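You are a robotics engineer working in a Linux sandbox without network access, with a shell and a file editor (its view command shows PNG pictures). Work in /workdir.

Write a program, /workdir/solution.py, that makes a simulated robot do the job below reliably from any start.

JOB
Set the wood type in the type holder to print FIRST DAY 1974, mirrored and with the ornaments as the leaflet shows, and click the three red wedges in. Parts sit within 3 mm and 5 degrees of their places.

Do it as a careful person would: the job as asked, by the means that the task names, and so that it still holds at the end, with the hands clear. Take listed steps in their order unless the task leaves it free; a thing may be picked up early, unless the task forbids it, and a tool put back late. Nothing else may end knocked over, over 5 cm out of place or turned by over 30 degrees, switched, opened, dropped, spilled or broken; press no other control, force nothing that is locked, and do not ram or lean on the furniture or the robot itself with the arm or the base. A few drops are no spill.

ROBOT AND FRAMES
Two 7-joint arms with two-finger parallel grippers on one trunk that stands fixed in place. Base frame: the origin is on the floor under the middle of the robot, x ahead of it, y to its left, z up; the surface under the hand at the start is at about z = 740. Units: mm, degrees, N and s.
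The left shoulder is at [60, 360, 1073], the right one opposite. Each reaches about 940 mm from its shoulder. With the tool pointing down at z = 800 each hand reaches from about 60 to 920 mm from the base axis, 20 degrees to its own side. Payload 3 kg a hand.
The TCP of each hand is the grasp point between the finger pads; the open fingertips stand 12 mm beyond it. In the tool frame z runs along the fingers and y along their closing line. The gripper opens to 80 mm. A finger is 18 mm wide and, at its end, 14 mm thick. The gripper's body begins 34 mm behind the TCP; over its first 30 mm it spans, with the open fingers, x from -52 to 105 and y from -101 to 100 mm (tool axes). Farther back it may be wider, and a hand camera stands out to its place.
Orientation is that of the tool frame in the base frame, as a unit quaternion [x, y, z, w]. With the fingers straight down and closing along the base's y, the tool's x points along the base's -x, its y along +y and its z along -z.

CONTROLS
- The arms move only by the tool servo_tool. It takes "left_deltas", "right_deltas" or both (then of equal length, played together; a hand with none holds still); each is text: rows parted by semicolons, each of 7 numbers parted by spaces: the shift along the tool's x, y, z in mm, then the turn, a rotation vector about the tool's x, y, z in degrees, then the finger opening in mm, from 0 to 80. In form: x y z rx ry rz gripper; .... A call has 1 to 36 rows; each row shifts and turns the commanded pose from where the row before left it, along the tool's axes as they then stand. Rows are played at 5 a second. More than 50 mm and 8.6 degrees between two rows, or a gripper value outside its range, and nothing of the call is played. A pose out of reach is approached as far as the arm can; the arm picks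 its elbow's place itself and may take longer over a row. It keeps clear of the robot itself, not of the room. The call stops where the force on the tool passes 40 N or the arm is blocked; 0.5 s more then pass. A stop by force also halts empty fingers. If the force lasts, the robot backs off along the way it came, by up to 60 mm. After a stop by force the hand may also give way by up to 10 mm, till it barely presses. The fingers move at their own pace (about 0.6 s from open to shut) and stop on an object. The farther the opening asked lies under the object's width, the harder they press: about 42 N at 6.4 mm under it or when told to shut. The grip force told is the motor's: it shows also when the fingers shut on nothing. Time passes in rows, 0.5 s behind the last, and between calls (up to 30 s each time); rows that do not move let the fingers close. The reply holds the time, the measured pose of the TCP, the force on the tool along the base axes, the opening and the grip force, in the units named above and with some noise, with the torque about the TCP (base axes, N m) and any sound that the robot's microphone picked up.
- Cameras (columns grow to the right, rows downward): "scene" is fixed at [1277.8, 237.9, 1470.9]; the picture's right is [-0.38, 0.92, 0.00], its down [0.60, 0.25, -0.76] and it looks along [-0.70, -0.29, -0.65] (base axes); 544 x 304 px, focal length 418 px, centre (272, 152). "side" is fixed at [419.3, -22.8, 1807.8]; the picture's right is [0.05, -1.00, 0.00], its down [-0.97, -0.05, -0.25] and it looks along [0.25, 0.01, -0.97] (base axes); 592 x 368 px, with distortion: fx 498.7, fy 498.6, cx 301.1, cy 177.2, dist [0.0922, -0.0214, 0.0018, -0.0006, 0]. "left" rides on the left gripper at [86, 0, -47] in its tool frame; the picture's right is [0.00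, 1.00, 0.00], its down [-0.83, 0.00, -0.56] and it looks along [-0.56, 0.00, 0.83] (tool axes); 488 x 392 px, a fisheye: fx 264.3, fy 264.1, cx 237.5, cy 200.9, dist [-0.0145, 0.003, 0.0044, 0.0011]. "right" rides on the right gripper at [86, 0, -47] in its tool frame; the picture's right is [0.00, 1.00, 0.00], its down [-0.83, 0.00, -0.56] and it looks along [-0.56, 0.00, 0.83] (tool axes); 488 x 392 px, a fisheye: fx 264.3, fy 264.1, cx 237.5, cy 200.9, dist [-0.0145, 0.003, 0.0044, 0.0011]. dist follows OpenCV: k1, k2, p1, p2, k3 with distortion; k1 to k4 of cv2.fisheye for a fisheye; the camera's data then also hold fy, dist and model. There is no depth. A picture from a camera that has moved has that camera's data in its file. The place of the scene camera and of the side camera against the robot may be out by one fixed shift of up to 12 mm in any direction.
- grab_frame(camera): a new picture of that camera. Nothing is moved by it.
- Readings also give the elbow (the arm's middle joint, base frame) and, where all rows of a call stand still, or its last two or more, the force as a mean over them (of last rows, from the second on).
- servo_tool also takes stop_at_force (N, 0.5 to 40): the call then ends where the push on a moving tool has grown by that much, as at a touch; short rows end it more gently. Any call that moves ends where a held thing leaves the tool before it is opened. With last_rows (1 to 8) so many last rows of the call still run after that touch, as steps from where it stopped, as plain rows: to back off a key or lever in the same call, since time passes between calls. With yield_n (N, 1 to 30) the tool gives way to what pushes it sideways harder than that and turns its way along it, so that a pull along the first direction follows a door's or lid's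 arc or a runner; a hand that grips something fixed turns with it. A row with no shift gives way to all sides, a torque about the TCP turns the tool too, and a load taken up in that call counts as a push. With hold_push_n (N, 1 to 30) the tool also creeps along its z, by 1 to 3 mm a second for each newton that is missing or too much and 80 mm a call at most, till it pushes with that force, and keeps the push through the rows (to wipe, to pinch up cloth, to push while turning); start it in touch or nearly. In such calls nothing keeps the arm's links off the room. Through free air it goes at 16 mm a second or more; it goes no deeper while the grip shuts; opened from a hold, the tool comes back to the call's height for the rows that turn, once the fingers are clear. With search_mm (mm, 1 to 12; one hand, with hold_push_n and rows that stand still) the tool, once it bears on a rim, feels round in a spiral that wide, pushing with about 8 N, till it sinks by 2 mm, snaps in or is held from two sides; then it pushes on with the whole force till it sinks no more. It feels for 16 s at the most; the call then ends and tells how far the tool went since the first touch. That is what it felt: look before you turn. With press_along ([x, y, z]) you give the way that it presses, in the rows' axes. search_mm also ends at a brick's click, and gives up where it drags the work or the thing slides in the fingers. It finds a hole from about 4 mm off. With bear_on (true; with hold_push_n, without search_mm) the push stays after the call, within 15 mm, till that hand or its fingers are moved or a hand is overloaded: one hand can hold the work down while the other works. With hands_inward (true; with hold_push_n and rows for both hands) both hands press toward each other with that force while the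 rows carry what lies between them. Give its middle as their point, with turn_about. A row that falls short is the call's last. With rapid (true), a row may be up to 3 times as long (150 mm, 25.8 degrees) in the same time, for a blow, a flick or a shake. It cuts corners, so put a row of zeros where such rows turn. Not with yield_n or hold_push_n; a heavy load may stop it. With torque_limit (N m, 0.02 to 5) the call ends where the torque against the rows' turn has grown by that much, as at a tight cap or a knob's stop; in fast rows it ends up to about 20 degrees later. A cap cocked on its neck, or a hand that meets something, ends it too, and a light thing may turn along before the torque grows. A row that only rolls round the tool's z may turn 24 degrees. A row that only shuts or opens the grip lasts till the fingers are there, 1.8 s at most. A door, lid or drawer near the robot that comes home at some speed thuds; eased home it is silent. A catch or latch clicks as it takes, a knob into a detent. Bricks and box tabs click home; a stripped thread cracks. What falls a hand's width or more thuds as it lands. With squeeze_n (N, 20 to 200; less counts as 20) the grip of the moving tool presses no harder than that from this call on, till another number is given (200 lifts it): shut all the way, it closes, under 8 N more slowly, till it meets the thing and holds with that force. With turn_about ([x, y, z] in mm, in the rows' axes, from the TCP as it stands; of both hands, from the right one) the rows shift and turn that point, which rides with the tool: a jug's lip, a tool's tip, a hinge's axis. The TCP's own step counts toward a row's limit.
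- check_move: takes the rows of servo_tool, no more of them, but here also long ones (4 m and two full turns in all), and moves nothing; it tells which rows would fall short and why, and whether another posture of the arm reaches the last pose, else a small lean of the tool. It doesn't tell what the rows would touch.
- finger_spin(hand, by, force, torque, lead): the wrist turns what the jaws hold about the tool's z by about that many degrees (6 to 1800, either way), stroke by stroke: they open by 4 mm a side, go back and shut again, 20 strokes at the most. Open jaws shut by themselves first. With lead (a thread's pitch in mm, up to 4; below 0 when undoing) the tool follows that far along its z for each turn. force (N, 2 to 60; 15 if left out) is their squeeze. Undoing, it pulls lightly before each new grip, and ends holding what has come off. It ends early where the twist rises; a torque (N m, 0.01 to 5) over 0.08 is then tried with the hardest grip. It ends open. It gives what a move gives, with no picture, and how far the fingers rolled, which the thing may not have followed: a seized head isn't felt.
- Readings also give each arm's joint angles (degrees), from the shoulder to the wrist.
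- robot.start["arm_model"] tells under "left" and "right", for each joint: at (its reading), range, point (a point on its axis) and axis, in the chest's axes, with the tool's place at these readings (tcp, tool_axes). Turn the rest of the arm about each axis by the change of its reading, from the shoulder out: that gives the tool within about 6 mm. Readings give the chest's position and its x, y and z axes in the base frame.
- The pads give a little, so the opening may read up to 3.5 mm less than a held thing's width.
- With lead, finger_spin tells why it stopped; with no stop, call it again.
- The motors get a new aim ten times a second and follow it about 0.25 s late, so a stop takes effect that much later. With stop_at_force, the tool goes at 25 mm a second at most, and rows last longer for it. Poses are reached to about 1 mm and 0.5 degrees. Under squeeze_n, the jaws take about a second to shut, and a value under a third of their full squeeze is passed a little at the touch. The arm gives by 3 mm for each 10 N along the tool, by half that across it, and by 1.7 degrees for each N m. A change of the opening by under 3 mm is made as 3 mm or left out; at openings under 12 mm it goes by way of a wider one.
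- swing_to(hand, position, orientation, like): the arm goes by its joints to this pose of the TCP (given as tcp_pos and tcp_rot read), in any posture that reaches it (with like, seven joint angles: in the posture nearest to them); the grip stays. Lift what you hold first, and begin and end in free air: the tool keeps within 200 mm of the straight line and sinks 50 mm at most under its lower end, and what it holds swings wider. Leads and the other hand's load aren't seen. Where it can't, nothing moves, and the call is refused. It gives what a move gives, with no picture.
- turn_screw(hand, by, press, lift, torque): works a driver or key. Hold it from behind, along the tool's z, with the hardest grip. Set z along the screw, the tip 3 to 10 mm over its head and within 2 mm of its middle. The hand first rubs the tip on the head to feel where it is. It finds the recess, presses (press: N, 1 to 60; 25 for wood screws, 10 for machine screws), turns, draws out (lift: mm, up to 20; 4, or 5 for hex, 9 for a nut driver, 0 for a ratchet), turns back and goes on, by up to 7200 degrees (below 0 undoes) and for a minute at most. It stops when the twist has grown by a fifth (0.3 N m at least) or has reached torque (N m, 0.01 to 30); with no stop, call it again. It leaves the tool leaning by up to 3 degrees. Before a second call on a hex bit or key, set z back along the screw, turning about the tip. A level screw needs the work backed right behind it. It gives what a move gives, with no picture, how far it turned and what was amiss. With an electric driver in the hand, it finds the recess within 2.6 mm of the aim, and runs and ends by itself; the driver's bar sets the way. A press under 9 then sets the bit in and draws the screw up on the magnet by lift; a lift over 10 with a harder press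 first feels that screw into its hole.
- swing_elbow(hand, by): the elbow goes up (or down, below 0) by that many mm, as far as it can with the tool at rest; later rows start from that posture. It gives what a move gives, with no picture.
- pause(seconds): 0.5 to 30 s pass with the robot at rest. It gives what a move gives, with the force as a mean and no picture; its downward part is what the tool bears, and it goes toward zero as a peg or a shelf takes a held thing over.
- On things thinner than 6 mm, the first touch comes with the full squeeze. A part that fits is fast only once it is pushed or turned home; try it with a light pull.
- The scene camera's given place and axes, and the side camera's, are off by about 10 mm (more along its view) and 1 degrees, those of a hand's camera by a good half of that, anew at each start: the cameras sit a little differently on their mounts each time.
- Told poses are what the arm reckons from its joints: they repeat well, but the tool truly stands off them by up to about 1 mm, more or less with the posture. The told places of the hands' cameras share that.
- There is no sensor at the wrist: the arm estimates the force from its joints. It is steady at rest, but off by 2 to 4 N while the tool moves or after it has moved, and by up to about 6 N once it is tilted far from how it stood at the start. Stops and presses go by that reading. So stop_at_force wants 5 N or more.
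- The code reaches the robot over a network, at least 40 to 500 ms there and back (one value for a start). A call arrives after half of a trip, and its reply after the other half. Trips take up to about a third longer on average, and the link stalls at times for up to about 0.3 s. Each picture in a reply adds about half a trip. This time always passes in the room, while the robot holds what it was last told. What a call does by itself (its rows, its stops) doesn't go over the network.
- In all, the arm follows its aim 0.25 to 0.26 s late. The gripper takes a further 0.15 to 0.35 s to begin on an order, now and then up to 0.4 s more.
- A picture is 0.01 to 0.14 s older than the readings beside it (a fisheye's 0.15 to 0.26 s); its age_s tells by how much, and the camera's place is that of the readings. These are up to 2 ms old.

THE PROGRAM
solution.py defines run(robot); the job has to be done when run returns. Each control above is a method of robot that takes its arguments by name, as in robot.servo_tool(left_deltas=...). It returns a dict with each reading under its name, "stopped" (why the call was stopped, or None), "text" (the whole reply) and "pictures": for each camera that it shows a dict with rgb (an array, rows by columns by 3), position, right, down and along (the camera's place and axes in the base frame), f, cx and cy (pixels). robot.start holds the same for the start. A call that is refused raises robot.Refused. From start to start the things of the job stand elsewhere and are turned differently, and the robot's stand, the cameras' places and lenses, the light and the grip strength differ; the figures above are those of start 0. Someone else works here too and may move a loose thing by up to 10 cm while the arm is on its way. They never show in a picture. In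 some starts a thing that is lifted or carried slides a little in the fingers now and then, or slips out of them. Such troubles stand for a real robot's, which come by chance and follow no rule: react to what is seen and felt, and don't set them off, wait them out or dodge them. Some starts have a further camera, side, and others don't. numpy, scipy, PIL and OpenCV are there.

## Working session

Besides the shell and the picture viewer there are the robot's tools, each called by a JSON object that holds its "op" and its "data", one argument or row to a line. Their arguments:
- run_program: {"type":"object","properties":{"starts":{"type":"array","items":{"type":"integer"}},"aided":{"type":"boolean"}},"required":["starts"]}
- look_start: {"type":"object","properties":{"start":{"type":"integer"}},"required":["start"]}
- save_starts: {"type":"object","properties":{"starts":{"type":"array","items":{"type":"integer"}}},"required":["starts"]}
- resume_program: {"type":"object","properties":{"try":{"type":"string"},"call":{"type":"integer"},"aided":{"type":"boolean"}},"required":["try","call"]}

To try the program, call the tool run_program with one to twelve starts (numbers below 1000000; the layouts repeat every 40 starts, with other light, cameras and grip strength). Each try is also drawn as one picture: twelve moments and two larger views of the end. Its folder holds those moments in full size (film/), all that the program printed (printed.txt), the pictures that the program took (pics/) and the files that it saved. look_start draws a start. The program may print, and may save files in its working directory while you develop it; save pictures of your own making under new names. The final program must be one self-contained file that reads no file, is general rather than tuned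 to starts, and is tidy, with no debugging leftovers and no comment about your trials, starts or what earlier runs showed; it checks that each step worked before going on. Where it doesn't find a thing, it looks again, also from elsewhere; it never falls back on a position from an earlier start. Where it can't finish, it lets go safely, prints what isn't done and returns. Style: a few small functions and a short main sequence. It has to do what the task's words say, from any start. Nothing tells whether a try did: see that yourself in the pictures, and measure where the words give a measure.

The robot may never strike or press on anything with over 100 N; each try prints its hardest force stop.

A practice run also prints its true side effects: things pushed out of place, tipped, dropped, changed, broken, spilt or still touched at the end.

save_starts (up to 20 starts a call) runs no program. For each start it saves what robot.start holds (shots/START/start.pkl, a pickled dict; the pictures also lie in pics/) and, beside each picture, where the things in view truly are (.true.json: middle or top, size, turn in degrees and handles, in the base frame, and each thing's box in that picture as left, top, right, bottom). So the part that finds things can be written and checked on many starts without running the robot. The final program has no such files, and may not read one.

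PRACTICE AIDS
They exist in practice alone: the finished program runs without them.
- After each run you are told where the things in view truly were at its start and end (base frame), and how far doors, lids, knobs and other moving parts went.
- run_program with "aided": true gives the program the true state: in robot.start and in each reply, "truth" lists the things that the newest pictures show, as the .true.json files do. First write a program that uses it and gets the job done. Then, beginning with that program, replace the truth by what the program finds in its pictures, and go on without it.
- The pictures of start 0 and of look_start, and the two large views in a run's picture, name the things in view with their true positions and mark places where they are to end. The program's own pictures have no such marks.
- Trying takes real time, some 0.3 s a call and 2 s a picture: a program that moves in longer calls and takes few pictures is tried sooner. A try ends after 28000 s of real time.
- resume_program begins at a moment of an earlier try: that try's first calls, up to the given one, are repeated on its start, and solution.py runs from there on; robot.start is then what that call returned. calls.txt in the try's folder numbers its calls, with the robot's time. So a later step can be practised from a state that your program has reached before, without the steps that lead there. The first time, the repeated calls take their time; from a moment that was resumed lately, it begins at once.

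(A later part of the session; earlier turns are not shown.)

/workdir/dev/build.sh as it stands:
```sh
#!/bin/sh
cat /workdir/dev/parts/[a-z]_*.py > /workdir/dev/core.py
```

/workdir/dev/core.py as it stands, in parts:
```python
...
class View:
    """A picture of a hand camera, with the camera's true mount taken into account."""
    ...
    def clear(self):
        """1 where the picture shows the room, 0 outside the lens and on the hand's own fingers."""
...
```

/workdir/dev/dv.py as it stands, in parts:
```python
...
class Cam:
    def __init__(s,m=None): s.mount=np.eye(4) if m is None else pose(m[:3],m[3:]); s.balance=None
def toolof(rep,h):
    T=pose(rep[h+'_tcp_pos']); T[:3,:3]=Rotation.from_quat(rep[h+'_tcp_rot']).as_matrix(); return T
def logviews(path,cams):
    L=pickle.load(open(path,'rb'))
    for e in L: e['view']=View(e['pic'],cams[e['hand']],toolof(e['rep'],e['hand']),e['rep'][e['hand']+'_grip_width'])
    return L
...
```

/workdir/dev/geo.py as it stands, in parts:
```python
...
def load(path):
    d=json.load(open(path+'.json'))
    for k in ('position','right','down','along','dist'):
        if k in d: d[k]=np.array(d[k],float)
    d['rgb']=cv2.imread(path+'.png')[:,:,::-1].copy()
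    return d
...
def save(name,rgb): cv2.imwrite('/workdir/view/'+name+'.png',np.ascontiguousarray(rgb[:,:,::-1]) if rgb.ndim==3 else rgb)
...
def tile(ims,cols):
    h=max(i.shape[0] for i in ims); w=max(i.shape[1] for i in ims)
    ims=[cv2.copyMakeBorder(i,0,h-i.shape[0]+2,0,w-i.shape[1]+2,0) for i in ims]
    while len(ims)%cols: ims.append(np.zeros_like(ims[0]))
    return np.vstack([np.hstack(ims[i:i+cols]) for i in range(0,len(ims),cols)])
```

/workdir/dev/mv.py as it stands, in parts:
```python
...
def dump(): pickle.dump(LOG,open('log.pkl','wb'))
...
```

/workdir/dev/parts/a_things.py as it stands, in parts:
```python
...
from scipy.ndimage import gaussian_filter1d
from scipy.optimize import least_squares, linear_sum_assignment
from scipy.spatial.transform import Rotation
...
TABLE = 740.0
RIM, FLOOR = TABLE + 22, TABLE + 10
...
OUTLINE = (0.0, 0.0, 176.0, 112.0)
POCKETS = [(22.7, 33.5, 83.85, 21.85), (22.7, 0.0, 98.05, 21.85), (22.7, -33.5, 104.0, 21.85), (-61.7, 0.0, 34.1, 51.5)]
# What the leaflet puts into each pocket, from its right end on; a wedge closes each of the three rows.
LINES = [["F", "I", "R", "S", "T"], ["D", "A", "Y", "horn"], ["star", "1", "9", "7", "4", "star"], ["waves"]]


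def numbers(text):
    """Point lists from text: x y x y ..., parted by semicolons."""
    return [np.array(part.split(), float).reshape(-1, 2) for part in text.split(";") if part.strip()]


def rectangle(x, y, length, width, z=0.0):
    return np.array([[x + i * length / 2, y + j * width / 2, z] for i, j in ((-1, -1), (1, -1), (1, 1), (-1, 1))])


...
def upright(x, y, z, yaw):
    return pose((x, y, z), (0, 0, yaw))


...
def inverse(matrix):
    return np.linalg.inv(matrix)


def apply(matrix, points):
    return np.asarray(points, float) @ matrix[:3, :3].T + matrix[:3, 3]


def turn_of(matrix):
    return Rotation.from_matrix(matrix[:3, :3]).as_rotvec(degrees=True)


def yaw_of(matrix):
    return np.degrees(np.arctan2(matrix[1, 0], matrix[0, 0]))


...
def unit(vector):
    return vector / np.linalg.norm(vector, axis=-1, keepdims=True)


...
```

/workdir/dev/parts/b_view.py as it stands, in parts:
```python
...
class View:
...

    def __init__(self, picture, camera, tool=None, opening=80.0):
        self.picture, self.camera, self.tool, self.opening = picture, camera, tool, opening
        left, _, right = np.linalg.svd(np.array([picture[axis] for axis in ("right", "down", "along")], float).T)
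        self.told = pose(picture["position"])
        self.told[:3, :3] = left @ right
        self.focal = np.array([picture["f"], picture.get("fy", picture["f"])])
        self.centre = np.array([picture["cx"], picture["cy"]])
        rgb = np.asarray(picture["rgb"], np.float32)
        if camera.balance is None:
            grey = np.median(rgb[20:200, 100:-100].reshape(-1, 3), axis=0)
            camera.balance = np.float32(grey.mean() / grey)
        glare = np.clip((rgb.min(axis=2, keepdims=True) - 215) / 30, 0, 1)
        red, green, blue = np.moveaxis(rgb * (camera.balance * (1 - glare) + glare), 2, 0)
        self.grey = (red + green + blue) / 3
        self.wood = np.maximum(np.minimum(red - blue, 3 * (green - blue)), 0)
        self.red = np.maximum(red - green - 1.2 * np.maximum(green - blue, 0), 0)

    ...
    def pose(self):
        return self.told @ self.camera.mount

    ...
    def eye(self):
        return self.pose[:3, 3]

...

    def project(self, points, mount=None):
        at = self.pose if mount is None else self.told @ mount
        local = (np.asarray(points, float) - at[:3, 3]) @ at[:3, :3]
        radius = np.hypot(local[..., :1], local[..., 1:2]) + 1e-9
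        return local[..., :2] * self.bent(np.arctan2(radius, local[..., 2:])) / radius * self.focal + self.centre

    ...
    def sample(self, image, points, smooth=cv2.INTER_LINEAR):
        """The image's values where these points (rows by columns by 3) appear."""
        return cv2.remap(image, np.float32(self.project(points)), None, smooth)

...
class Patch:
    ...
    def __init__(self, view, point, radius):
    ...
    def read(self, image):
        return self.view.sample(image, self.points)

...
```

View /workdir/view/a.png

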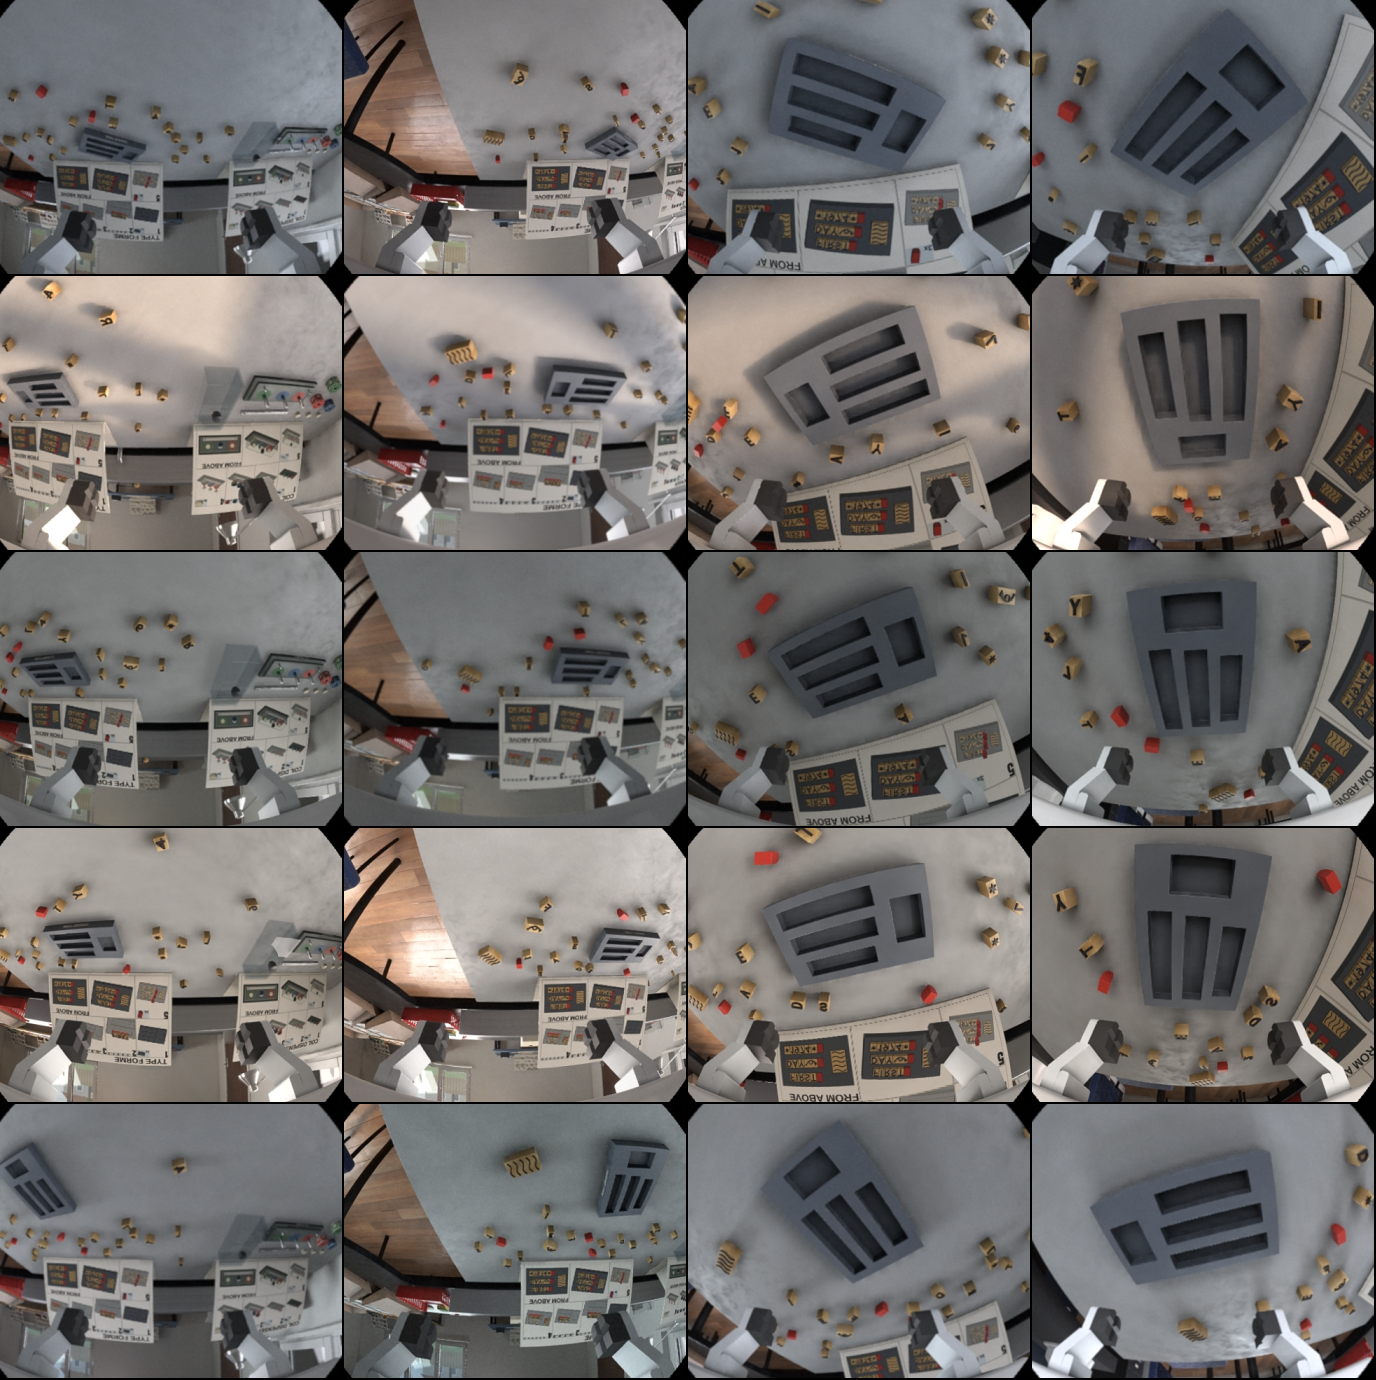

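View /workdir/view/b.png

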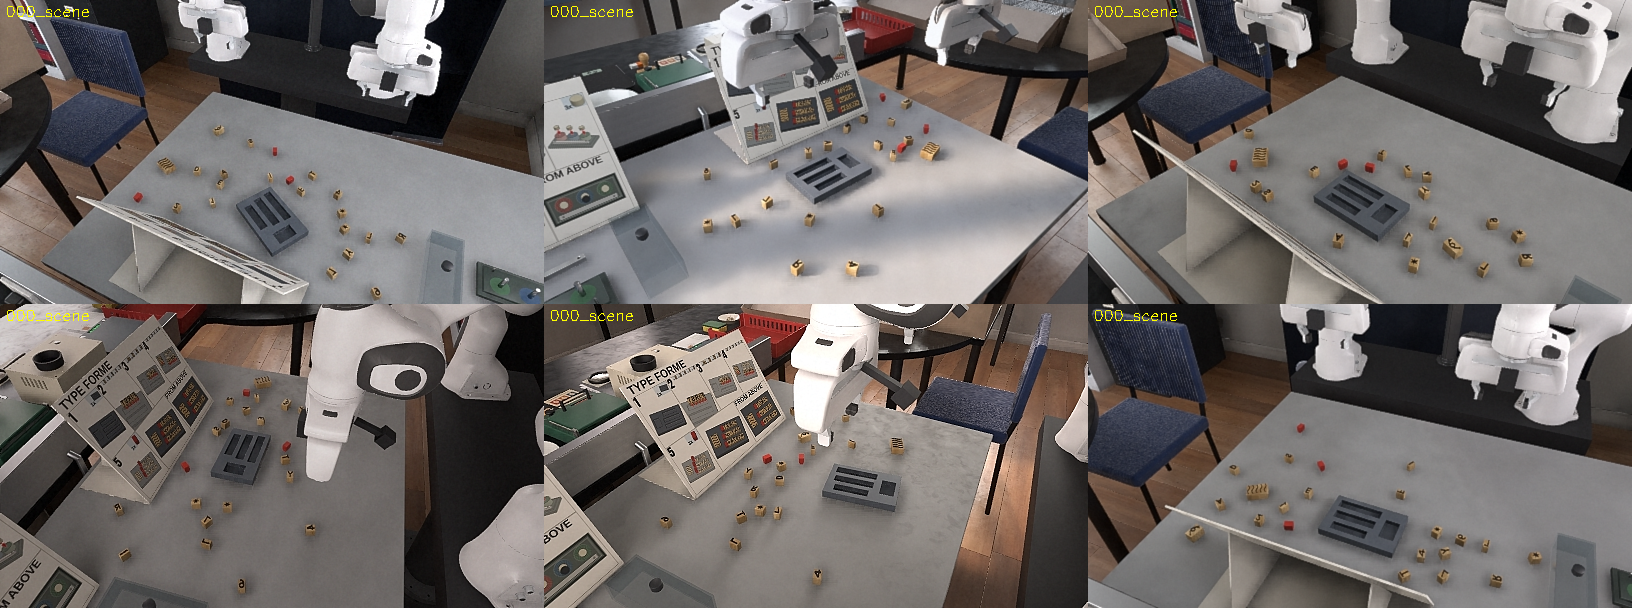

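```bash
cd /workdir/dev; cat > t12.py <<'E'
from dv import *
L=pickle.load(open('/workdir/runs/008_start5/log.pkl','rb'))
e=L[3]; print({k:v for k,v in e['pic'].items() if k!='rgb'}); print({k:v for k,v in e['rep'].items() if k not in('truth','text')}); print(e['truth'][:2])
for e in L[2:8]:
    T=toolof(e['rep'],e['hand']); v=View(e['pic'],Cam()); M=inverse(T)@v.told; print(M[:3,3],turn_of(M))
zs=set()
for s in range(40):
    d=pickle.load(open(f'/workdir/shots/{s}/start.pkl','rb'))
    for f in glob.glob(f'/workdir/shots/{s}/pics/*.true.json'):
        t=json.load(open(f)); t=t if isinstance(t,list) else t['things']
        for x in t:
            if x['name']=='type holder': zs.add(x['centre'][2])
    if s<8: print(d['left_tcp_pos'],d['right_tcp_pos'],d['chest position'] if 'chest position' in d else d.keys())
print(zs)
E
python3 t12.py
```

```text
{'position': array([588.8, 150.6, 918.1]), 'right': array([ 0.53,  0.85, -0.  ]), 'down': array([ 0.7 , -0.44,  0.56]), 'along': array([ 0.47, -0.3 , -0.83]), 'f': 264.3, 'cx': 237.5, 'cy': 200.9, 'fy': 264.1, 'dist': array([-0.01,  0.  ,  0.  ,  0.  ]), 'model': 'fisheye', 'age_s': 0.225}
{'stopped': None, 't': 11.6, 'left_tcp_pos': [400.8, 449.6, 1000.3], 'left_tcp_rot': [0.002, 1.0, 0.001, 0.001], 'left_force': [0.0, 0.0, -1.2], 'left_wrist_torque': [0.02, -0.16, -0.01], 'left_grip_width': 79.9, 'left_grip_force': 0.1, 'left_joint angles': [-11.3, -29.7, -3.6, 159.2, -2.4, 50.3, -13.0], 'left_elbow': [-24.1, 347.8, 1388.0], 'right_tcp_pos': [660.9, 104.8, 870.2], 'right_tcp_rot': [0.278, 0.961, -0.002, 0.0], 'right_force': [-1.7, 0.3, -1.1], 'right_wrist_torque': [-0.06, -0.16, 0.06], 'right_grip_width': 79.9, 'right_grip_force': 0.1, 'right_joint angles': [34.1, 52.2, 5.4, 68.5, -5.2, 59.7, 72.4], 'right_elbow': [304.2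, -185.1, 1202.0], "right joints allow a turn about the tool's z of": [50.0, -300.0], 'chest position': [-0.1, 0.0, 1072.9], 'chest axes': [[1.0, 0.0, 0.0], [0.0, 1.0, 0.0], [0.0, 0.0, 1.0]]}
[{'name': 'type holder', 'centre': [814.0, 224.0, 751.0], 'size': [176.0, 112.0, 22.0], 'yaw': -122.0, 'tilt': 0, 'foot_top_z': [740.0, 762.0]}, {'name': 'letter f type', 'centre': [695.0, 262.0, 752.0], 'size': [13.0, 21.0, 23.0], 'yaw': -23.0, 'tilt': 0, 'foot_top_z': [740.0, 763.0]}]
[ 85.4   -0.61 -48.4 ] [-26.82 -26.78  87.  ]
[ 85.36   0.05 -48.  ] [-26.78 -26.81  86.97]
[ 85.96  -0.37 -47.9 ] [-26.8  -26.71  86.99]
[ 84.7   -0.76 -47.97] [-26.76 -26.57  87.09]
[ 85.6    0.04 -47.93] [-26.88 -26.78  87.  ]
[ 85.6    0.13 -47.93] [-26.83 -26.83  86.97]
[516.5, 228.1, 1030.4] [484.3, -178.7, 1071.8] [-0.1, -0.1, 1073.0]
[463.9, 450.9, 1081.1] [481.5, -61.5, 1039.6] [-0.0, 0.0, 1072.9]
[540.9, 278.0, 1088.6] [615.9, -248.5, 1009.1] [0.1, 0.0, 1072.9]
[516.3, 311.9, 1042.6] [554.6, -150.3, 1078.4] [-0.1, -0.1, 1073.0]
[482.2, 267.9, 1063.8] [623.1, -250.9, 1044.9] [0.1, 0.1, 1072.9]
[533.3, 409.8, 1016.2] [506.9, -87.9, 1049.0] [-0.1, 0.0, 1072.9]
[548.1, 386.2, 1065.9] [596.9, -136.3, 1065.8] [0.1, 0.1, 1073.0]
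[491.4, 154.1, 1040.8] [591.6, -199.5, 1079.0] [0.1, 0.1, 1073.0]
{751.0}
```

{"op": "save_starts", "data": {
  "starts": [40,45,85]
}}

```text
shots/40: start.pkl, pics/000_scene.true.json, pics/000_right.true.json, pics/000_left.true.json, pics/000_side.true.json
shots/45: start.pkl, pics/000_scene.true.json, pics/000_right.true.json, pics/000_left.true.json, pics/000_side.true.json
shots/85: start.pkl, pics/000_scene.true.json, pics/000_right.true.json, pics/000_left.true.json, pics/000_side.true.json
```

```bash
cd /workdir/dev; cat > t12.py <<'E'
from dv import *
for s in (0,40,5,45,85):
    d=pickle.load(open(f'/workdir/shots/{s}/start.pkl','rb'))
    t=json.load(open(f'/workdir/shots/{s}/pics/000_left.true.json')); t=t if isinstance(t,list) else t['things']
    print(s,[(x['name'],x['centre'],x['yaw']) for x in t[:3]],d['left_tcp_pos'])
print(d['pictures']['left']['right'].tolist(), d['pictures']['left']['dist'].tolist(), d['pictures']['left']['position'].tolist())
print(d['arm_model']['left'])
print(d['text'])
E
python3 t12.py
```

```text
0 [('type holder', [708.0, 3.0, 751.0], -91.0), ('letter f type', [584.0, 51.0, 752.0], -4.0), ('letter i type', [475.0, 44.0, 752.0], -118.0)] [516.5, 228.1, 1030.4]
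40 [('type holder', [708.0, 3.0, 751.0], -91.0), ('letter f type', [584.0, 51.0, 752.0], -4.0), ('letter i type', [475.0, 44.0, 752.0], -118.0)] [495.2, 243.4, 990.4]
5 [('type holder', [814.0, 224.0, 751.0], -122.0), ('letter f type', [695.0, 262.0, 752.0], -23.0), ('letter i type', [682.0, 162.0, 752.0], -48.0)] [533.3, 409.8, 1016.2]
45 [('type holder', [814.0, 224.0, 751.0], -122.0), ('letter f type', [695.0, 262.0, 752.0], -23.0), ('letter i type', [682.0, 162.0, 752.0], -48.0)] [498.7, 357.0, 1047.4]
85 [('type holder', [814.0, 224.0, 751.0], -122.0), ('letter f type', [695.0, 262.0, 752.0], -23.0), ('letter i type', [682.0, 161.0, 752.0], -48.0)] [562.6, 415.2, 1002.1]
[-0.0042, 1.0, -0.0019] [-0.0145, 0.003, 0.0044, 0.0011] [478.1, 415.2, 1049.9]
{'at': [-6.87, -2.24, 0.56, 132.08, 0.17, 50.24, -6.16], 'range': [[-164.0, 164.0], [-99.0, 99.0], [-164.0, 164.0], [6.0, 174.0], [-164.0, 164.0], [-33.0, 179.0], [-209.0, 119.0]], 'point': [[60.0, 360.0, 0.0], [60.0, 360.0, 0.0], [47.8, 358.5, 315.8], [129.7, 367.6, 319.0], [475.3, 405.9, 136.3], [475.3, 405.9, 136.3], [562.6, 415.5, 29.2]], 'axis': [[0.0, 0.0, -1.0], [-0.1196, 0.9928, 0.0], [0.0387, 0.0047, -0.9992], [-0.1099, 0.9939, 0.0004], [-0.7632, -0.0847, 0.6406], [-0.1118, 0.9937, -0.0019], [0.0012, 0.0021, 1.0]], 'slides': [False, False, False, False, False, False, False], 'tcp': [562.5, 415.3, -70.8], 'tool_axes': [[-1.0, -0.0045, 0.0012], [-0.0045, 1.0, -0.0021], [-0.0012, -0.0021, -1.0]]}
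t: 0.0
left_tcp_pos: [562.6, 415.2, 1002.1]
left_tcp_rot: [-0.003, 1.0, -0.001, -0.001]
left_force: [0.0, 0.0, 0.0]
left_wrist_torque: [0.0, 0.0, 0.0]
left_grip_width: 79.9
left_grip_force: 0.0
left_joint angles: [-6.9, -2.2, 0.6, 132.1, 0.2, 50.2, -6.2]
left_elbow: [130.0, 368.2, 1391.9]
right_tcp_pos: [659.2, -142.3, 1001.9]
right_tcp_rot: [0.0, 1.0, 0.0, 0.0]
right_force: [0.0, 0.0, 0.0]
right_wrist_torque: [0.0, 0.0, 0.0]
right_grip_width: 79.9
right_grip_force: 0.0
right_joint angles: [15.6, 19.1, 4.8, 103.3, -1.9, 57.6, 21.1]
right_elbow: [232.9, -305.0, 1345.1]
chest position: [-0.0, 0.0, 1072.8]
chest axes: [[1.0, 0.0, 0.0], [0.0, 1.0, 0.0], [0.0, 0.0, 1.0]]
```

```bash
cd /workdir/dev; python3 - <<'E'
import re
s=open('parts/b_view.py').read()
old=s[s.index("    def __init__(self, picture, camera, tool=None"):s.index("        self.focal =")]
new='''    def __init__(self, picture, camera, tool, opening=80.0):
        self.picture, self.camera, self.tool, self.opening = picture, camera, tool, opening
        left, _, right = np.linalg.svd(np.array([picture[axis] for axis in ("right", "down", "along")], float).T)
        self.told = pose(tool[:3, 3])
        self.told[:3, :3] = left @ right
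        if camera.mount is None:
            camera.mount = pose(apply(inverse(self.told), picture["position"]))
'''
s=s.replace(old,new)
s=s.replace('''    def project(self, points, mount=None):
        at = self.pose if mount is None else self.told @ mount
''','''    def project(self, points):
        at = self.pose
''')
open('parts/b_view.py','w').write(s)
s=open('dv.py').read()
s=s.replace("s.mount=np.eye(4) if m is None else pose(m[:3],m[3:])","s.mount=None")
open('dv.py','w').write(s)
E
sh build.sh; cat > t13.py <<'E'
from dv import *
ims=[]
for s,x0 in ((12,860),(33,860)):
    cams={'left':Cam(),'right':Cam()}
    L=logviews(f'/workdir/runs/008_start{s}/log.pkl',cams)
    for e in [L[0],L[1],L[-1]]:
        v=e['view']
        u=np.arange(-900,300,1.5); w=np.arange(330,-40,-1.5)
        P=np.stack(np.broadcast_arrays(x0+w[:,None]*.5,-u[None],740+w[:,None]*.866),-1)
        ims.append(v.sample(np.asarray(v.picture['rgb']),P))
save('a',tile(ims,2))
E
python3 t13.py
```

```text
(no output)
```

View /workdir/view/a.png

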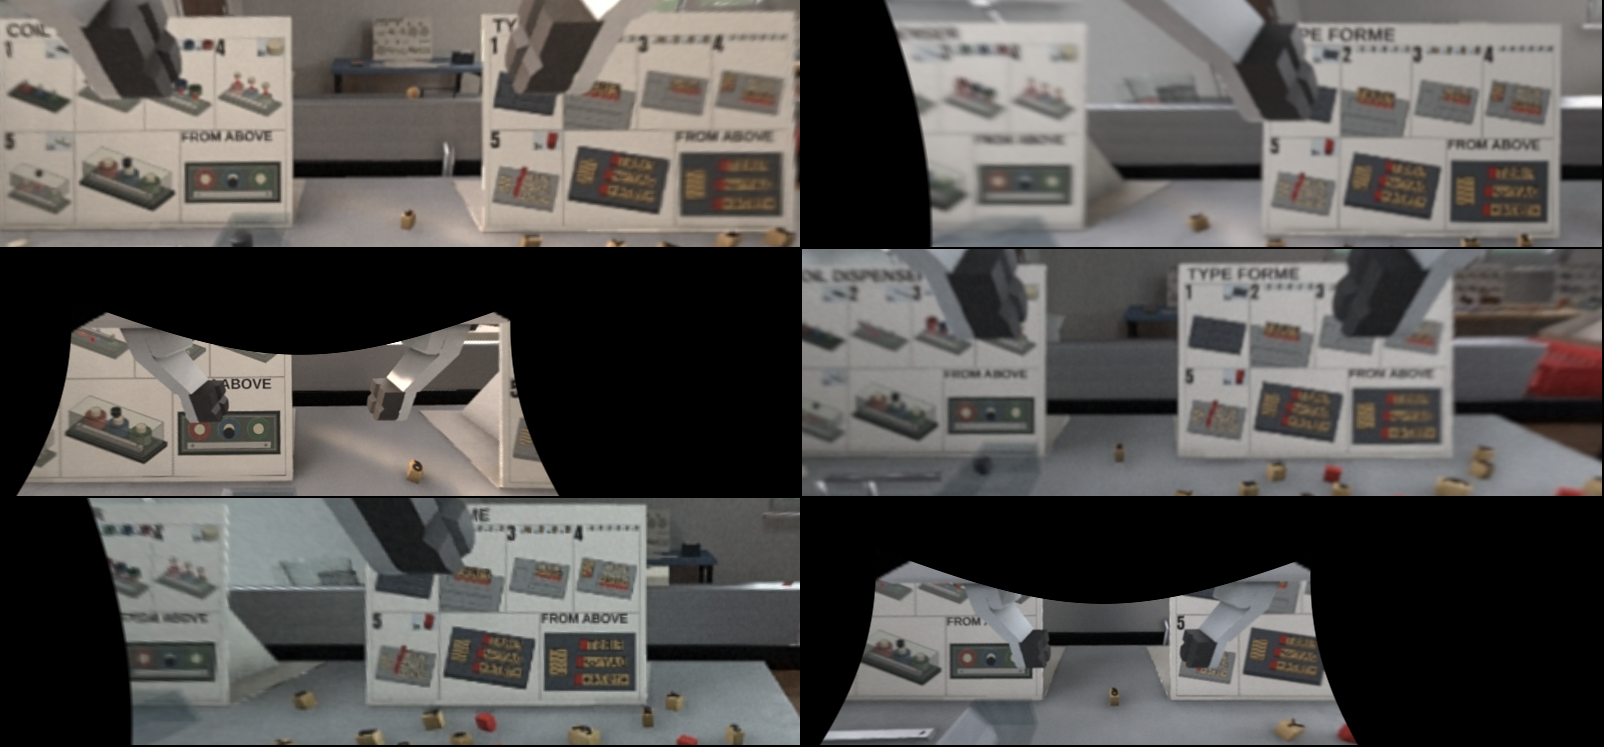

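```bash
cd /workdir/dev; python3 - <<'E'
q=[("d","150 348 313 373 296 473 134 447"),("g","327 378 517 405 497 510 323 510"),("g","551 350 714 375 698 474 534 449"),("g","750 350 916 376 899 476 734 451"),("g","148 610 311 635 293 736 130 710"),("d","364 555 609 593 582 744 335 704"),("d","638 576 914 577 914 752 638 751")]
for k,t in q:
    v=list(map(int,t.split())); print(k,' '.join('%d %d'%(round(-(v[i]-523)/2),round((792-v[i+1])/2)) for i in range(0,8,2)))
E
cat > t13.py <<'E'
from dv import *
ims=[]
for s,x0,i in ((12,868,0),(12,868,-1),(5,925,0)):
    cams={'left':Cam(),'right':Cam()}
    L=logviews(f'/workdir/runs/008_start{s}/log.pkl',cams)
    v=L[i]['view']
    u=np.arange(-1000,-400,.75); w=np.arange(330,-40,-.75)
    P=np.stack(np.broadcast_arrays(x0+w[:,None]*.5,-u[None],740+w[:,None]*.866),-1)
    ims.append(v.sample(np.asarray(v.picture['rgb']),P))
save('a',tile(ims,2))
E
python3 t13.py
```

```text
d 186 222 105 210 114 160 194 172
g 98 207 3 194 13 141 100 141
g -14 221 -96 208 -88 159 -6 172
g -114 221 -196 208 -188 158 -106 170
g 188 91 106 78 115 28 196 41
d 80 118 -43 100 -30 24 94 44
d -58 108 -196 108 -196 20 -58 20
```

View /workdir/view/a.png

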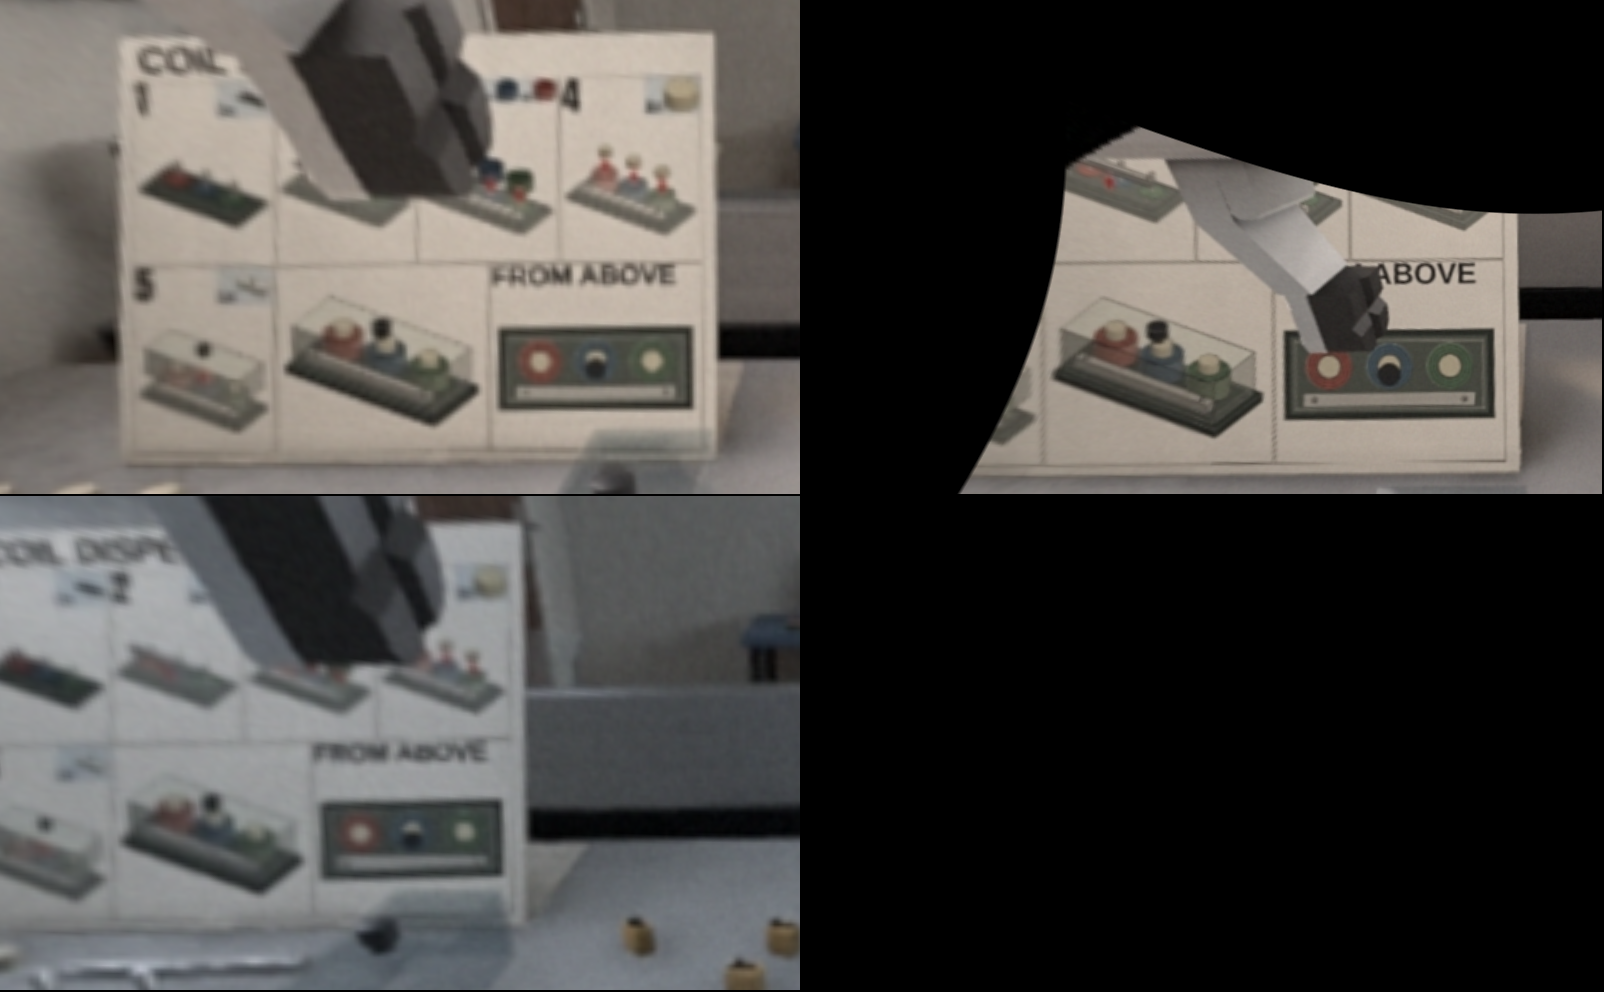

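```bash
cd /workdir/dev; python3 - <<'E'
s=open('parts/a_things.py').read()
add='''
# Leaflets are A3 sheets that lean back. Their dark and their grey pictures, as corners leftward and upward of the
# middle of the foot: first the job's leaflet, then that of the neighbouring kit.
SHEET, LEAN = (420.0, 297.0), 29.5
LEAFLETS = [
    ("186 222 105 210 114 160 194 172; 80 118 -43 100 -30 24 94 44; -58 108 -196 108 -196 20 -58 20",
     "98 207 3 194 13 141 100 141; -14 221 -96 208 -88 159 -6 172; -114 221 -196 208 -188 158 -106 170;"
     "188 91 106 78 115 28 196 41"),
    ("199 191 176 208 107 180 128 162; 93 66 66 87 -42 49 -11 24; -57 93 -194 93 -194 36 -57 36",
     "96 191 74 208 6 180 25 162; -5 191 -27 208 -95 180 -76 162; -105 191 -127 208 -195 180 -176 162;"
     "199 48 176 64 107 36 128 19"),
]
'''
s=s.replace('''["waves"]]
''','''["waves"]]
'''+add)
s=s.replace("from scipy.optimize import least_squares, linear_sum_assignment","from scipy.optimize import least_squares, minimize")
s=s.replace('''def rectangle(''','''def grid(*ranges):
    """All combinations of the given x, y and z values, as an array of points."""
    return np.stack(np.meshgrid(*ranges, indexing="ij"), axis=-1).squeeze().astype(float)


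def rectangle(''')
open('parts/a_things.py','w').write(s)
E
cat > parts/c_find.py <<'E'
# ---------------------------------------------------------------- finding the leaflets and the holder


def sheet_pose(x, y, yaw):
    """A leaflet's frame: y along its foot, z up the sheet, x out of its back."""
    return upright(x, y, TABLE, yaw) @ pose(turn=(0, LEAN, 0))


def screened(view, points, leaflets):
    """Which of the points lie behind a leaflet in this view."""
    hidden = np.zeros(points.shape[:-1], bool)
    for leaflet in leaflets:
        eye, ends = apply(inverse(leaflet), view.eye), apply(inverse(leaflet), points)
        through = eye + (ends - eye) * (eye[0] / (eye[0] - ends[..., :1] + 1e-9))
        inside = (np.abs(through[..., 1]) < SHEET[0] / 2 + 4) & (np.abs(through[..., 2] - SHEET[1] / 2) < SHEET[1] / 2)
        hidden |= inside & (eye[0] * ends[..., 0] < 0)
    return hidden


def contrast(image, valid, reach):
    """The brightness against that of the surroundings, 0 where nothing is seen."""
    level, valid = np.log(np.float32(image) + 12), np.float32(valid)
    around = cv2.GaussianBlur(level * valid, (0, 0), reach) / (cv2.GaussianBlur(valid, (0, 0), reach) + 1e-6)
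    return (level - around) * valid


def mosaic(views, points, reach, leaflets=()):
    """The contrast on a plane of points, from all views together."""
    total, count = 0.0, 0.3
    for view in views:
        valid = (view.sample(view.clear, points) > 0.9) & ~screened(view, points, leaflets)
        total, count = total + contrast(view.sample(view.grey, points), valid, reach), count + valid
    return np.float32(total / count)


def best_match(image, template):
    """The highest correlation, and the row and column of the template's corner there."""
    _, score, _, (column, row) = cv2.minMaxLoc(cv2.matchTemplate(image + grain(image.shape), template, cv2.TM_CCOEFF_NORMED))
    return score, row, column


def grain(shape):
    """A fine chequer that keeps blank areas from matching anything."""
    return np.float32(np.indices(shape).sum(axis=0) % 2) * 0.1


def find_leaflet(views, pictures):
    """The pose of the leaflet with these pictures, or None."""
    across, up = np.arange(-SHEET[0] / 2, SHEET[0] / 2 + 1, 5), np.arange(0, SHEET[1] - 40, 5)
    drawn = np.full((len(across), len(up)), 180, np.uint8)
    for text, grey in zip(pictures, (50, 110)):
        cv2.fillPoly(drawn, [np.int32((quad - (across[0], 0))[:, ::-1] * 16 / 5) for quad in numbers(text)], grey, shift=4)
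    template = contrast(cv2.GaussianBlur(drawn, (0, 0), 0.8), drawn > 0, 8)
    line, tries = np.arange(-700, 1300, 5), []
    for x in range(650, 1100, 10):
        score, row, _ = best_match(mosaic(views, apply(sheet_pose(x, 0, 0), grid(0, line, up)), 8), template)
        tries.append((score, x, line[row] - across[0]))

    def mismatch(place):
        return -best_match(mosaic(views, apply(sheet_pose(*place), grid(0, across, up)), 8), template)[0]

    start = np.array([*max(tries)[1:], 0.0])
    steps = np.vstack([start, start + np.diag([6, 6, 2])])
    found = minimize(mismatch, start, method="Nelder-Mead", options=dict(initial_simplex=steps, xatol=0.3, fatol=1e-3))
    print("leaflet", found.x, found.fun)  # DEBUG
    return sheet_pose(*found.x) if found.fun < -0.45 else None


def search_holder(views, leaflets, middle=(650, 100), reach=(400, 650)):
    """The rough pose of the holder somewhere round the given middle, or None."""
    xs, ys = (np.arange(m - r, m + r, 3.0) for m, r in zip(middle, reach))
    image, tries = mosaic(views, grid(xs, ys, RIM), 7, leaflets), []
    for yaw in range(0, 360, 6):
        drawn = np.full((73, 73), 130, np.uint8)
        for box, grey in [(OUTLINE, 80)] + [(pocket, 35) for pocket in POCKETS]:
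            corners = apply(upright(108, 108, 0, yaw), rectangle(*box))
            cv2.fillConvexPoly(drawn, np.int32(corners[:, 1::-1] * 16 / 3), grey, shift=4)
        tries.append((*best_match(image, contrast(cv2.GaussianBlur(drawn, (0, 0), 0.8), drawn > 0, 7)), yaw))
    score, row, column, yaw = max(tries)
    print("holder search", score, xs[row + 36], ys[column + 36], yaw)  # DEBUG
    return upright(xs[row + 36], ys[column + 36], RIM, yaw) if score > 0.35 else None


@lru_cache(None)
def rim_points():
    """Points on the holder's top edges, the way along each edge, the way onto the top, and which edge a pocket."""
    rows = []
    for number, box in enumerate([OUTLINE] + POCKETS):
        corners = rectangle(*box)
        for start, end in zip(corners, np.roll(corners, -1, axis=0)):
            along, length = unit(end - start), np.linalg.norm(end - start)
            onto = np.cross(along, (0, 0, 1 if number else -1))
            places = np.linspace(4, length - 4, max(5, round(length / 5)))
            rows += [(start + along * place, along, onto, number > 0) for place in places]
    return [np.array(column) for column in zip(*rows)]


def rim_in_view(view, holder, reach, usable):
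    """The rim points that can be seen, the pixels where their edges are, the edges' normals and their strengths."""
    points, along, onto, pocket = rim_points()
    pixels = view.project(apply(holder, points))
    tangents = unit(view.project(apply(holder, points + along / 10)) - pixels)
    normals = tangents[:, ::-1] * (1, -1)
    normals *= np.sign(np.sum(normals * (view.project(apply(holder, points + onto / 10)) - pixels), axis=1))[:, None]
    steps = np.arange(-reach - 2, reach + 2.01, 0.25)
    lines = np.float32(pixels[:, None] + steps[:, None] * normals[:, None])
    profiles = np.mean([cv2.remap(view.grey, lines + np.float32(k * tangents[:, None]), None, cv2.INTER_LINEAR)
                        for k in range(-2, 3)], axis=0)
    slopes = gaussian_filter1d(np.log(profiles + 12), 2.5, axis=1, order=1) * 4
    slopes[~pocket] = np.abs(slopes[~pocket]) if reach < 5 else 0
    peak = slopes[:, 7:-7].argmax(axis=1) + 7
    before, top, after = (slopes[np.arange(len(peak)), peak + k] for k in (-1, 0, 1))
    offsets = steps[peak] + np.clip((before - after) / np.minimum(before - 2 * top + after, -1e-9) / 8, -0.25, 0.25)
    seen = cv2.remap(usable, np.float32(pixels[None]), None, cv2.INTER_LINEAR)[0] > 0.9
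    strength = np.clip(top / 0.08, 0, 1) * (np.abs(offsets) < reach)
    return points[seen], (pixels + offsets[:, None] * normals)[seen], normals[seen], strength[seen], pocket[seen]


def fit_holder(view, guess, parts=(), leaflets=(), reaches=(10, 6, 3, 2, 2), trust=1.0):
    """The holder's pose as its edges show it in this view, and the share of its pockets' edges that fit it."""
    usable = view.clear.copy()
    for part in parts:
        cv2.fillConvexPoly(usable, cv2.convexHull(np.int32(view.project(part.corners))), 0)
    usable, holder, share = cv2.erode(usable, np.ones((7, 7))), guess, 0.0
    for reach in reaches:
        points, pixels, normals, strength, pocket = rim_in_view(view, holder, reach, usable)
        if pocket.sum() < 30:
            return guess, 0.0

        def distances(at):
            return np.sum((view.project(apply(at, points)) - pixels) * normals, axis=1)

        def errors(step):
            at = holder @ pose(step[:3], step[3:])
            level = np.r_[at[2, 3] - RIM, at[2, :2] * 200] * trust * (0.4 if reach < 5 else 2)
            return np.r_[distances(at) * strength, level, step / 100]

        step = least_squares(errors, np.zeros(6), loss="cauchy" if reach < 8 else "soft_l1", f_scale=reach / 7, max_nfev=12).x
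        holder = holder @ pose(step[:3], step[3:])
        share = float(np.mean(((np.abs(distances(holder)) < 0.8) & (strength > 0.3))[pocket]))
    return holder, share


def solve_mount(camera, views, holders):
    """Sets the mount under which the holder stands still on the table in all views; gives the greatest miss."""
    corners = rectangle(*OUTLINE)
    seen = [apply(inverse(view.pose) @ holder, corners) for view, holder in zip(views, holders)]
    first = [*holders[-1][:2, 3], yaw_of(holders[-1])]

    def errors(values):
        mount, wanted = camera.mount @ pose(values[:3], values[3:6]), apply(upright(*values[6:8], RIM, values[8]), corners)
        return np.ravel([apply(view.told @ mount, points) - wanted for view, points in zip(views, seen)])

    found = least_squares(errors, np.r_[np.zeros(6), first])
    return camera.mount @ pose(found.x[:3], found.x[3:6]), upright(*found.x[6:8], RIM, found.x[8]), np.abs(found.fun).max()


E
sh build.sh; cat > t14.py <<'E'
from dv import *
ims=[]
for s in (5,12,16,32,33):
    cams={'left':Cam(),'right':Cam()}
    L=logviews(f'/workdir/runs/008_start{s}/log.pkl',cams)
    V=[e['view'] for e in L[:2]]
    t=time.time(); B=[find_leaflet(V,p) for p in LEAFLETS]; B=[b for b in B if b is not None]; t1=time.time()
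    H=search_holder(V,B); print(s,[ (e['truth'][0]['centre'],e['truth'][0]['yaw']) for e in (L[0],L[-1])],t1-t,time.time()-t1)
    for h in cams:
        vs=[e['view'] for e in L if e['tag']=='holder' and e['hand']==h]; Hs=[]
        for v in vs:
            g=search_holder([v],B,H[:2,3],(200,200))
            f,q=fit_holder(v,g,reaches=(10,8,6,4,3,2,2),trust=0.02); Hs.append(f); print(h,f[:3,3],turn_of(f),q)
        m0=cams[h].mount; M,Hc,miss=solve_mount(cams[h],vs,Hs); cams[h].mount=M
        d=inverse(m0)@M; print('  mount',d[:3,3],turn_of(d),Hc[:3,3],yaw_of(Hc),miss)
    B=[find_leaflet(V,p) for p in LEAFLETS]
    pickle.dump(({h:cams[h].mount for h in cams},B,Hc),open(f'cal_{s}.pkl','wb'))
E
python3 t14.py
```

```text
leaflet [938.74 169.58  -7.38] -0.6853928565979004
leaflet [945.51 833.64  -1.96] -0.7313036918640137
holder search 0.36199861764907837 820.0 218.0 240
5 [([814.0, 224.0, 751.0], -122.0), ([814.0, 224.0, 751.0], -122.0)] 1.2140746116638184 0.35922789573669434
holder search 0.653965413570404 818.0 225.0 240
left [811.47 223.5  771.49] [  -0.68   -0.16 -121.57] 0.95
holder search 0.6680276989936829 815.0 222.0 240
left [813.26 225.65 772.08] [  -0.88    1.24 -121.64] 0.9611111111111111
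holder search 0.5621262192726135 818.0 231.0 240
left [812.82 221.67 772.03] [   0.19   -0.88 -121.75] 0.9388888888888889
  mount [14.31 -3.81 10.02] [-0.44 -5.69  9.41] [813.44 222.52 762.  ] -132.63862013147119 0.7620983371477905
holder search 0.5441176295280457 812.0 231.0 240
right [809.89 229.2  763.65] [   0.29   -0.25 -121.75] 0.9833333333333333
holder search 0.5087289214134216 815.0 228.0 240
right [814.51 229.71 762.97] [  -0.24   -0.09 -121.49] 1.0
holder search 0.46358537673950195 809.0 225.0 240
right [808.29 224.4  762.45] [   0.23    0.16 -121.68] 0.9666666666666667
  mount [9.37 0.87 0.9 ] [ 0.23 -5.21  7.63] [829.9  199.92 762.  ] -130.87803774138592 0.6774950083829481
leaflet [1105.55  475.34  -12.24] -0.5353642106056213
leaflet [1060.22  466.44    2.4 ] -0.3517136573791504
leaflet [816.63 -19.82  -1.16] -0.7588235139846802
leaflet [840.33 672.2   -0.05] -0.7455625534057617
holder search 0.4069368541240692 655.0 62.0 90
12 [([659.0, 68.0, 751.0], 88.0), ([659.0, 68.0, 751.0], 88.0)] 0.9411849975585938 0.28046131134033203
holder search 0.5274877548217773 659.0 69.0 90
left [655.28  70.65 767.16] [-0.27  1.29 88.45] 0.9611111111111111
holder search 0.6007176041603088 659.0 69.0 90
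left [659.36  72.2  767.58] [ 0.85  0.31 88.58] 0.9722222222222222
holder search 0.5111638903617859 659.0 69.0 90
left [655.52  66.1  768.03] [-0.48  0.76 88.46] 0.9166666666666666
  mount [-62.23  21.86  22.07] [  0.1   26.65 -37.66] [657.92  68.16 762.  ] 134.62622776386098 1.1666198566948651
holder search 0.4183642864227295 656.0 69.0 90
right [657.51  69.73 754.97] [ 0.59  0.5  88.21] 0.7555555555555555
holder search 0.44927704334259033 656.0 72.0 90
right [659.08  69.11 754.98] [ 0.44  0.68 88.27] 0.85
holder search 0.438663125038147 659.0 66.0 90
right [656.5   69.38 755.34] [-0.54  0.22 88.04] 0.9388888888888889
  mount [-57.93  20.04   6.1 ] [ -0.43  22.86 -33.34] [657.74  67.81 762.  ] 128.59127284244386 0.8465695136085287
leaflet [ 799.68 -299.72   -6.98] -0.24198897182941437
leaflet [1012.47  970.33   -2.75] -0.2932656705379486
leaflet [824.81  77.62   1.04] -0.7755637764930725
leaflet [840.78 720.82  -0.76] -0.743064284324646
holder search 0.40980347990989685 667.0 89.0 270
16 [([675.0, 90.0, 751.0], -90.0), ([675.0, 90.0, 751.0], -90.0)] 1.1698038578033447 0.3199448585510254
holder search 0.6301742196083069 674.0 90.0 270
left [675.99  89.22 758.17] [ -0.52   1.07 -89.99] 0.9722222222222222
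holder search 0.6409571766853333 674.0 90.0 270
left [674.44  88.71 757.87] [  0.42   0.38 -89.96] 1.0
holder search 0.5618488788604736 674.0 87.0 270
left [676.    90.58 757.85] [ -0.45   0.32 -90.1 ] 0.9277777777777778
  mount [-3.66 -0.51 -4.22] [-0.54  1.47 -2.41] [674.91  89.9  762.  ] -87.19366093903275 0.7706548396666903
holder search 0.562858521938324 668.0 84.0 270
right [671.99  89.84 753.02] [  0.22   0.4  -90.28] 0.7444444444444445
holder search 0.580126941204071 668.0 93.0 270
right [673.07  92.95 752.43] [ -0.11   0.61 -90.07] 0.7
holder search 0.5042206645011902 677.0 78.0 270
right [674.61  86.3  752.31] [  0.05  -0.07 -90.38] 0.9055555555555556
  mount [55.61 25.18  5.73] [  0.03 -23.78  34.84] [675.26  88.4  762.  ] -132.42621552831048 0.8321718549931347
leaflet [868.17  79.39   0.  ] -0.40786075592041016
leaflet [822.39 734.39   2.08] -0.7007166147232056
leaflet [830.69 190.69  -0.94] -0.7811673283576965
leaflet [836.38 823.81  -1.41] -0.7121235728263855
holder search 0.44276535511016846 670.0 191.0 270
32 [([675.0, 190.0, 751.0], -90.0), ([675.0, 190.0, 751.0], -90.0)] 1.1081452369689941 0.30171918869018555
holder search 0.6070219874382019 665.0 192.0 270
left [665.18 190.09 764.84] [ -0.56   0.76 -90.13] 0.9833333333333333
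holder search 0.6715323328971863 671.0 198.0 270
left [671.13 198.81 764.74] [ -0.26   0.77 -90.16] 0.9777777777777777
holder search 0.5702502131462097 674.0 183.0 270
left [671.47 181.07 764.39] [  0.04   0.05 -90.22] 0.9388888888888889
  mount [-2.84  5.17  7.2 ] [-0.28  2.27 -3.22] [674.59 190.02 762.  ] -86.23274365942953 0.8761384255194571
holder search 0.48765403032302856 671.0 192.0 270
right [672.39 192.16 761.01] [  0.97   0.13 -89.46] 0.9388888888888889
holder search 0.5356782674789429 674.0 195.0 270
right [675.63 193.85 760.3 ] [  0.08  -0.6  -89.44] 0.9555555555555556
holder search 0.5012186765670776 671.0 186.0 270
right [672.22 188.59 759.45] [  1.08   0.47 -89.69] 0.9944444444444445
  mount [-68.48  34.68  19.37] [  0.7   30.1  -45.07] [619.53 211.13 762.  ] -35.33228609388021 1.4927502349395354
leaflet [871.62 202.23   7.93] -0.5177579522132874
leaflet [800.11 830.67   3.17] -0.618091881275177
leaflet [904.79 118.73  -1.36] -0.6690183877944946
leaflet [912.28 764.05  -1.12] -0.6276475191116333
holder search 0.5859262943267822 544.0 137.0 12
33 [([549.0, 123.0, 751.0], 11.0), ([549.0, 123.0, 751.0], 11.0)] 1.0677416324615479 0.33721017837524414
holder search 0.7399957180023193 551.0 114.0 12
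left [549.36 112.59 761.45] [ 0.07 -0.07 10.08] 0.75
holder search 0.7752994298934937 539.0 120.0 12
left [539.94 119.71 763.3 ] [1.02 0.82 9.88] 0.7277777777777777
holder search 0.7275736927986145 560.0 120.0 12
left [558.6  119.32 763.39] [-0.37 -0.01  9.9 ] 0.5222222222222223
  mount [-51.86   8.93   7.23] [ -0.04  23.08 -33.08] [549.13 122.9  762.  ] 50.28844320764763 2.2451411689488623
holder search 0.6496897339820862 548.0 123.0 12
right [541.81 118.69 776.92] [ 0.16  0.14 10.61] 0.8111111111111111
holder search 0.6031388640403748 551.0 126.0 12
right [542.51 129.31 777.21] [-0.   -0.01 10.38] 0.75
holder search 0.6307750940322876 545.0 120.0 12
right [551.84 114.34 777.28] [-0.11  0.32 10.55] 0.9055555555555556
  mount [-2.87 -0.96 17.67] [-0.02  0.41 -0.99] [549.85 123.55 762.  ] 11.561725309349388 0.401510473004123
leaflet [892.97 148.2    1.56] -0.40821924805641174
leaflet [ 975.2  -285.02   -8.83] -0.47895747423171997
```

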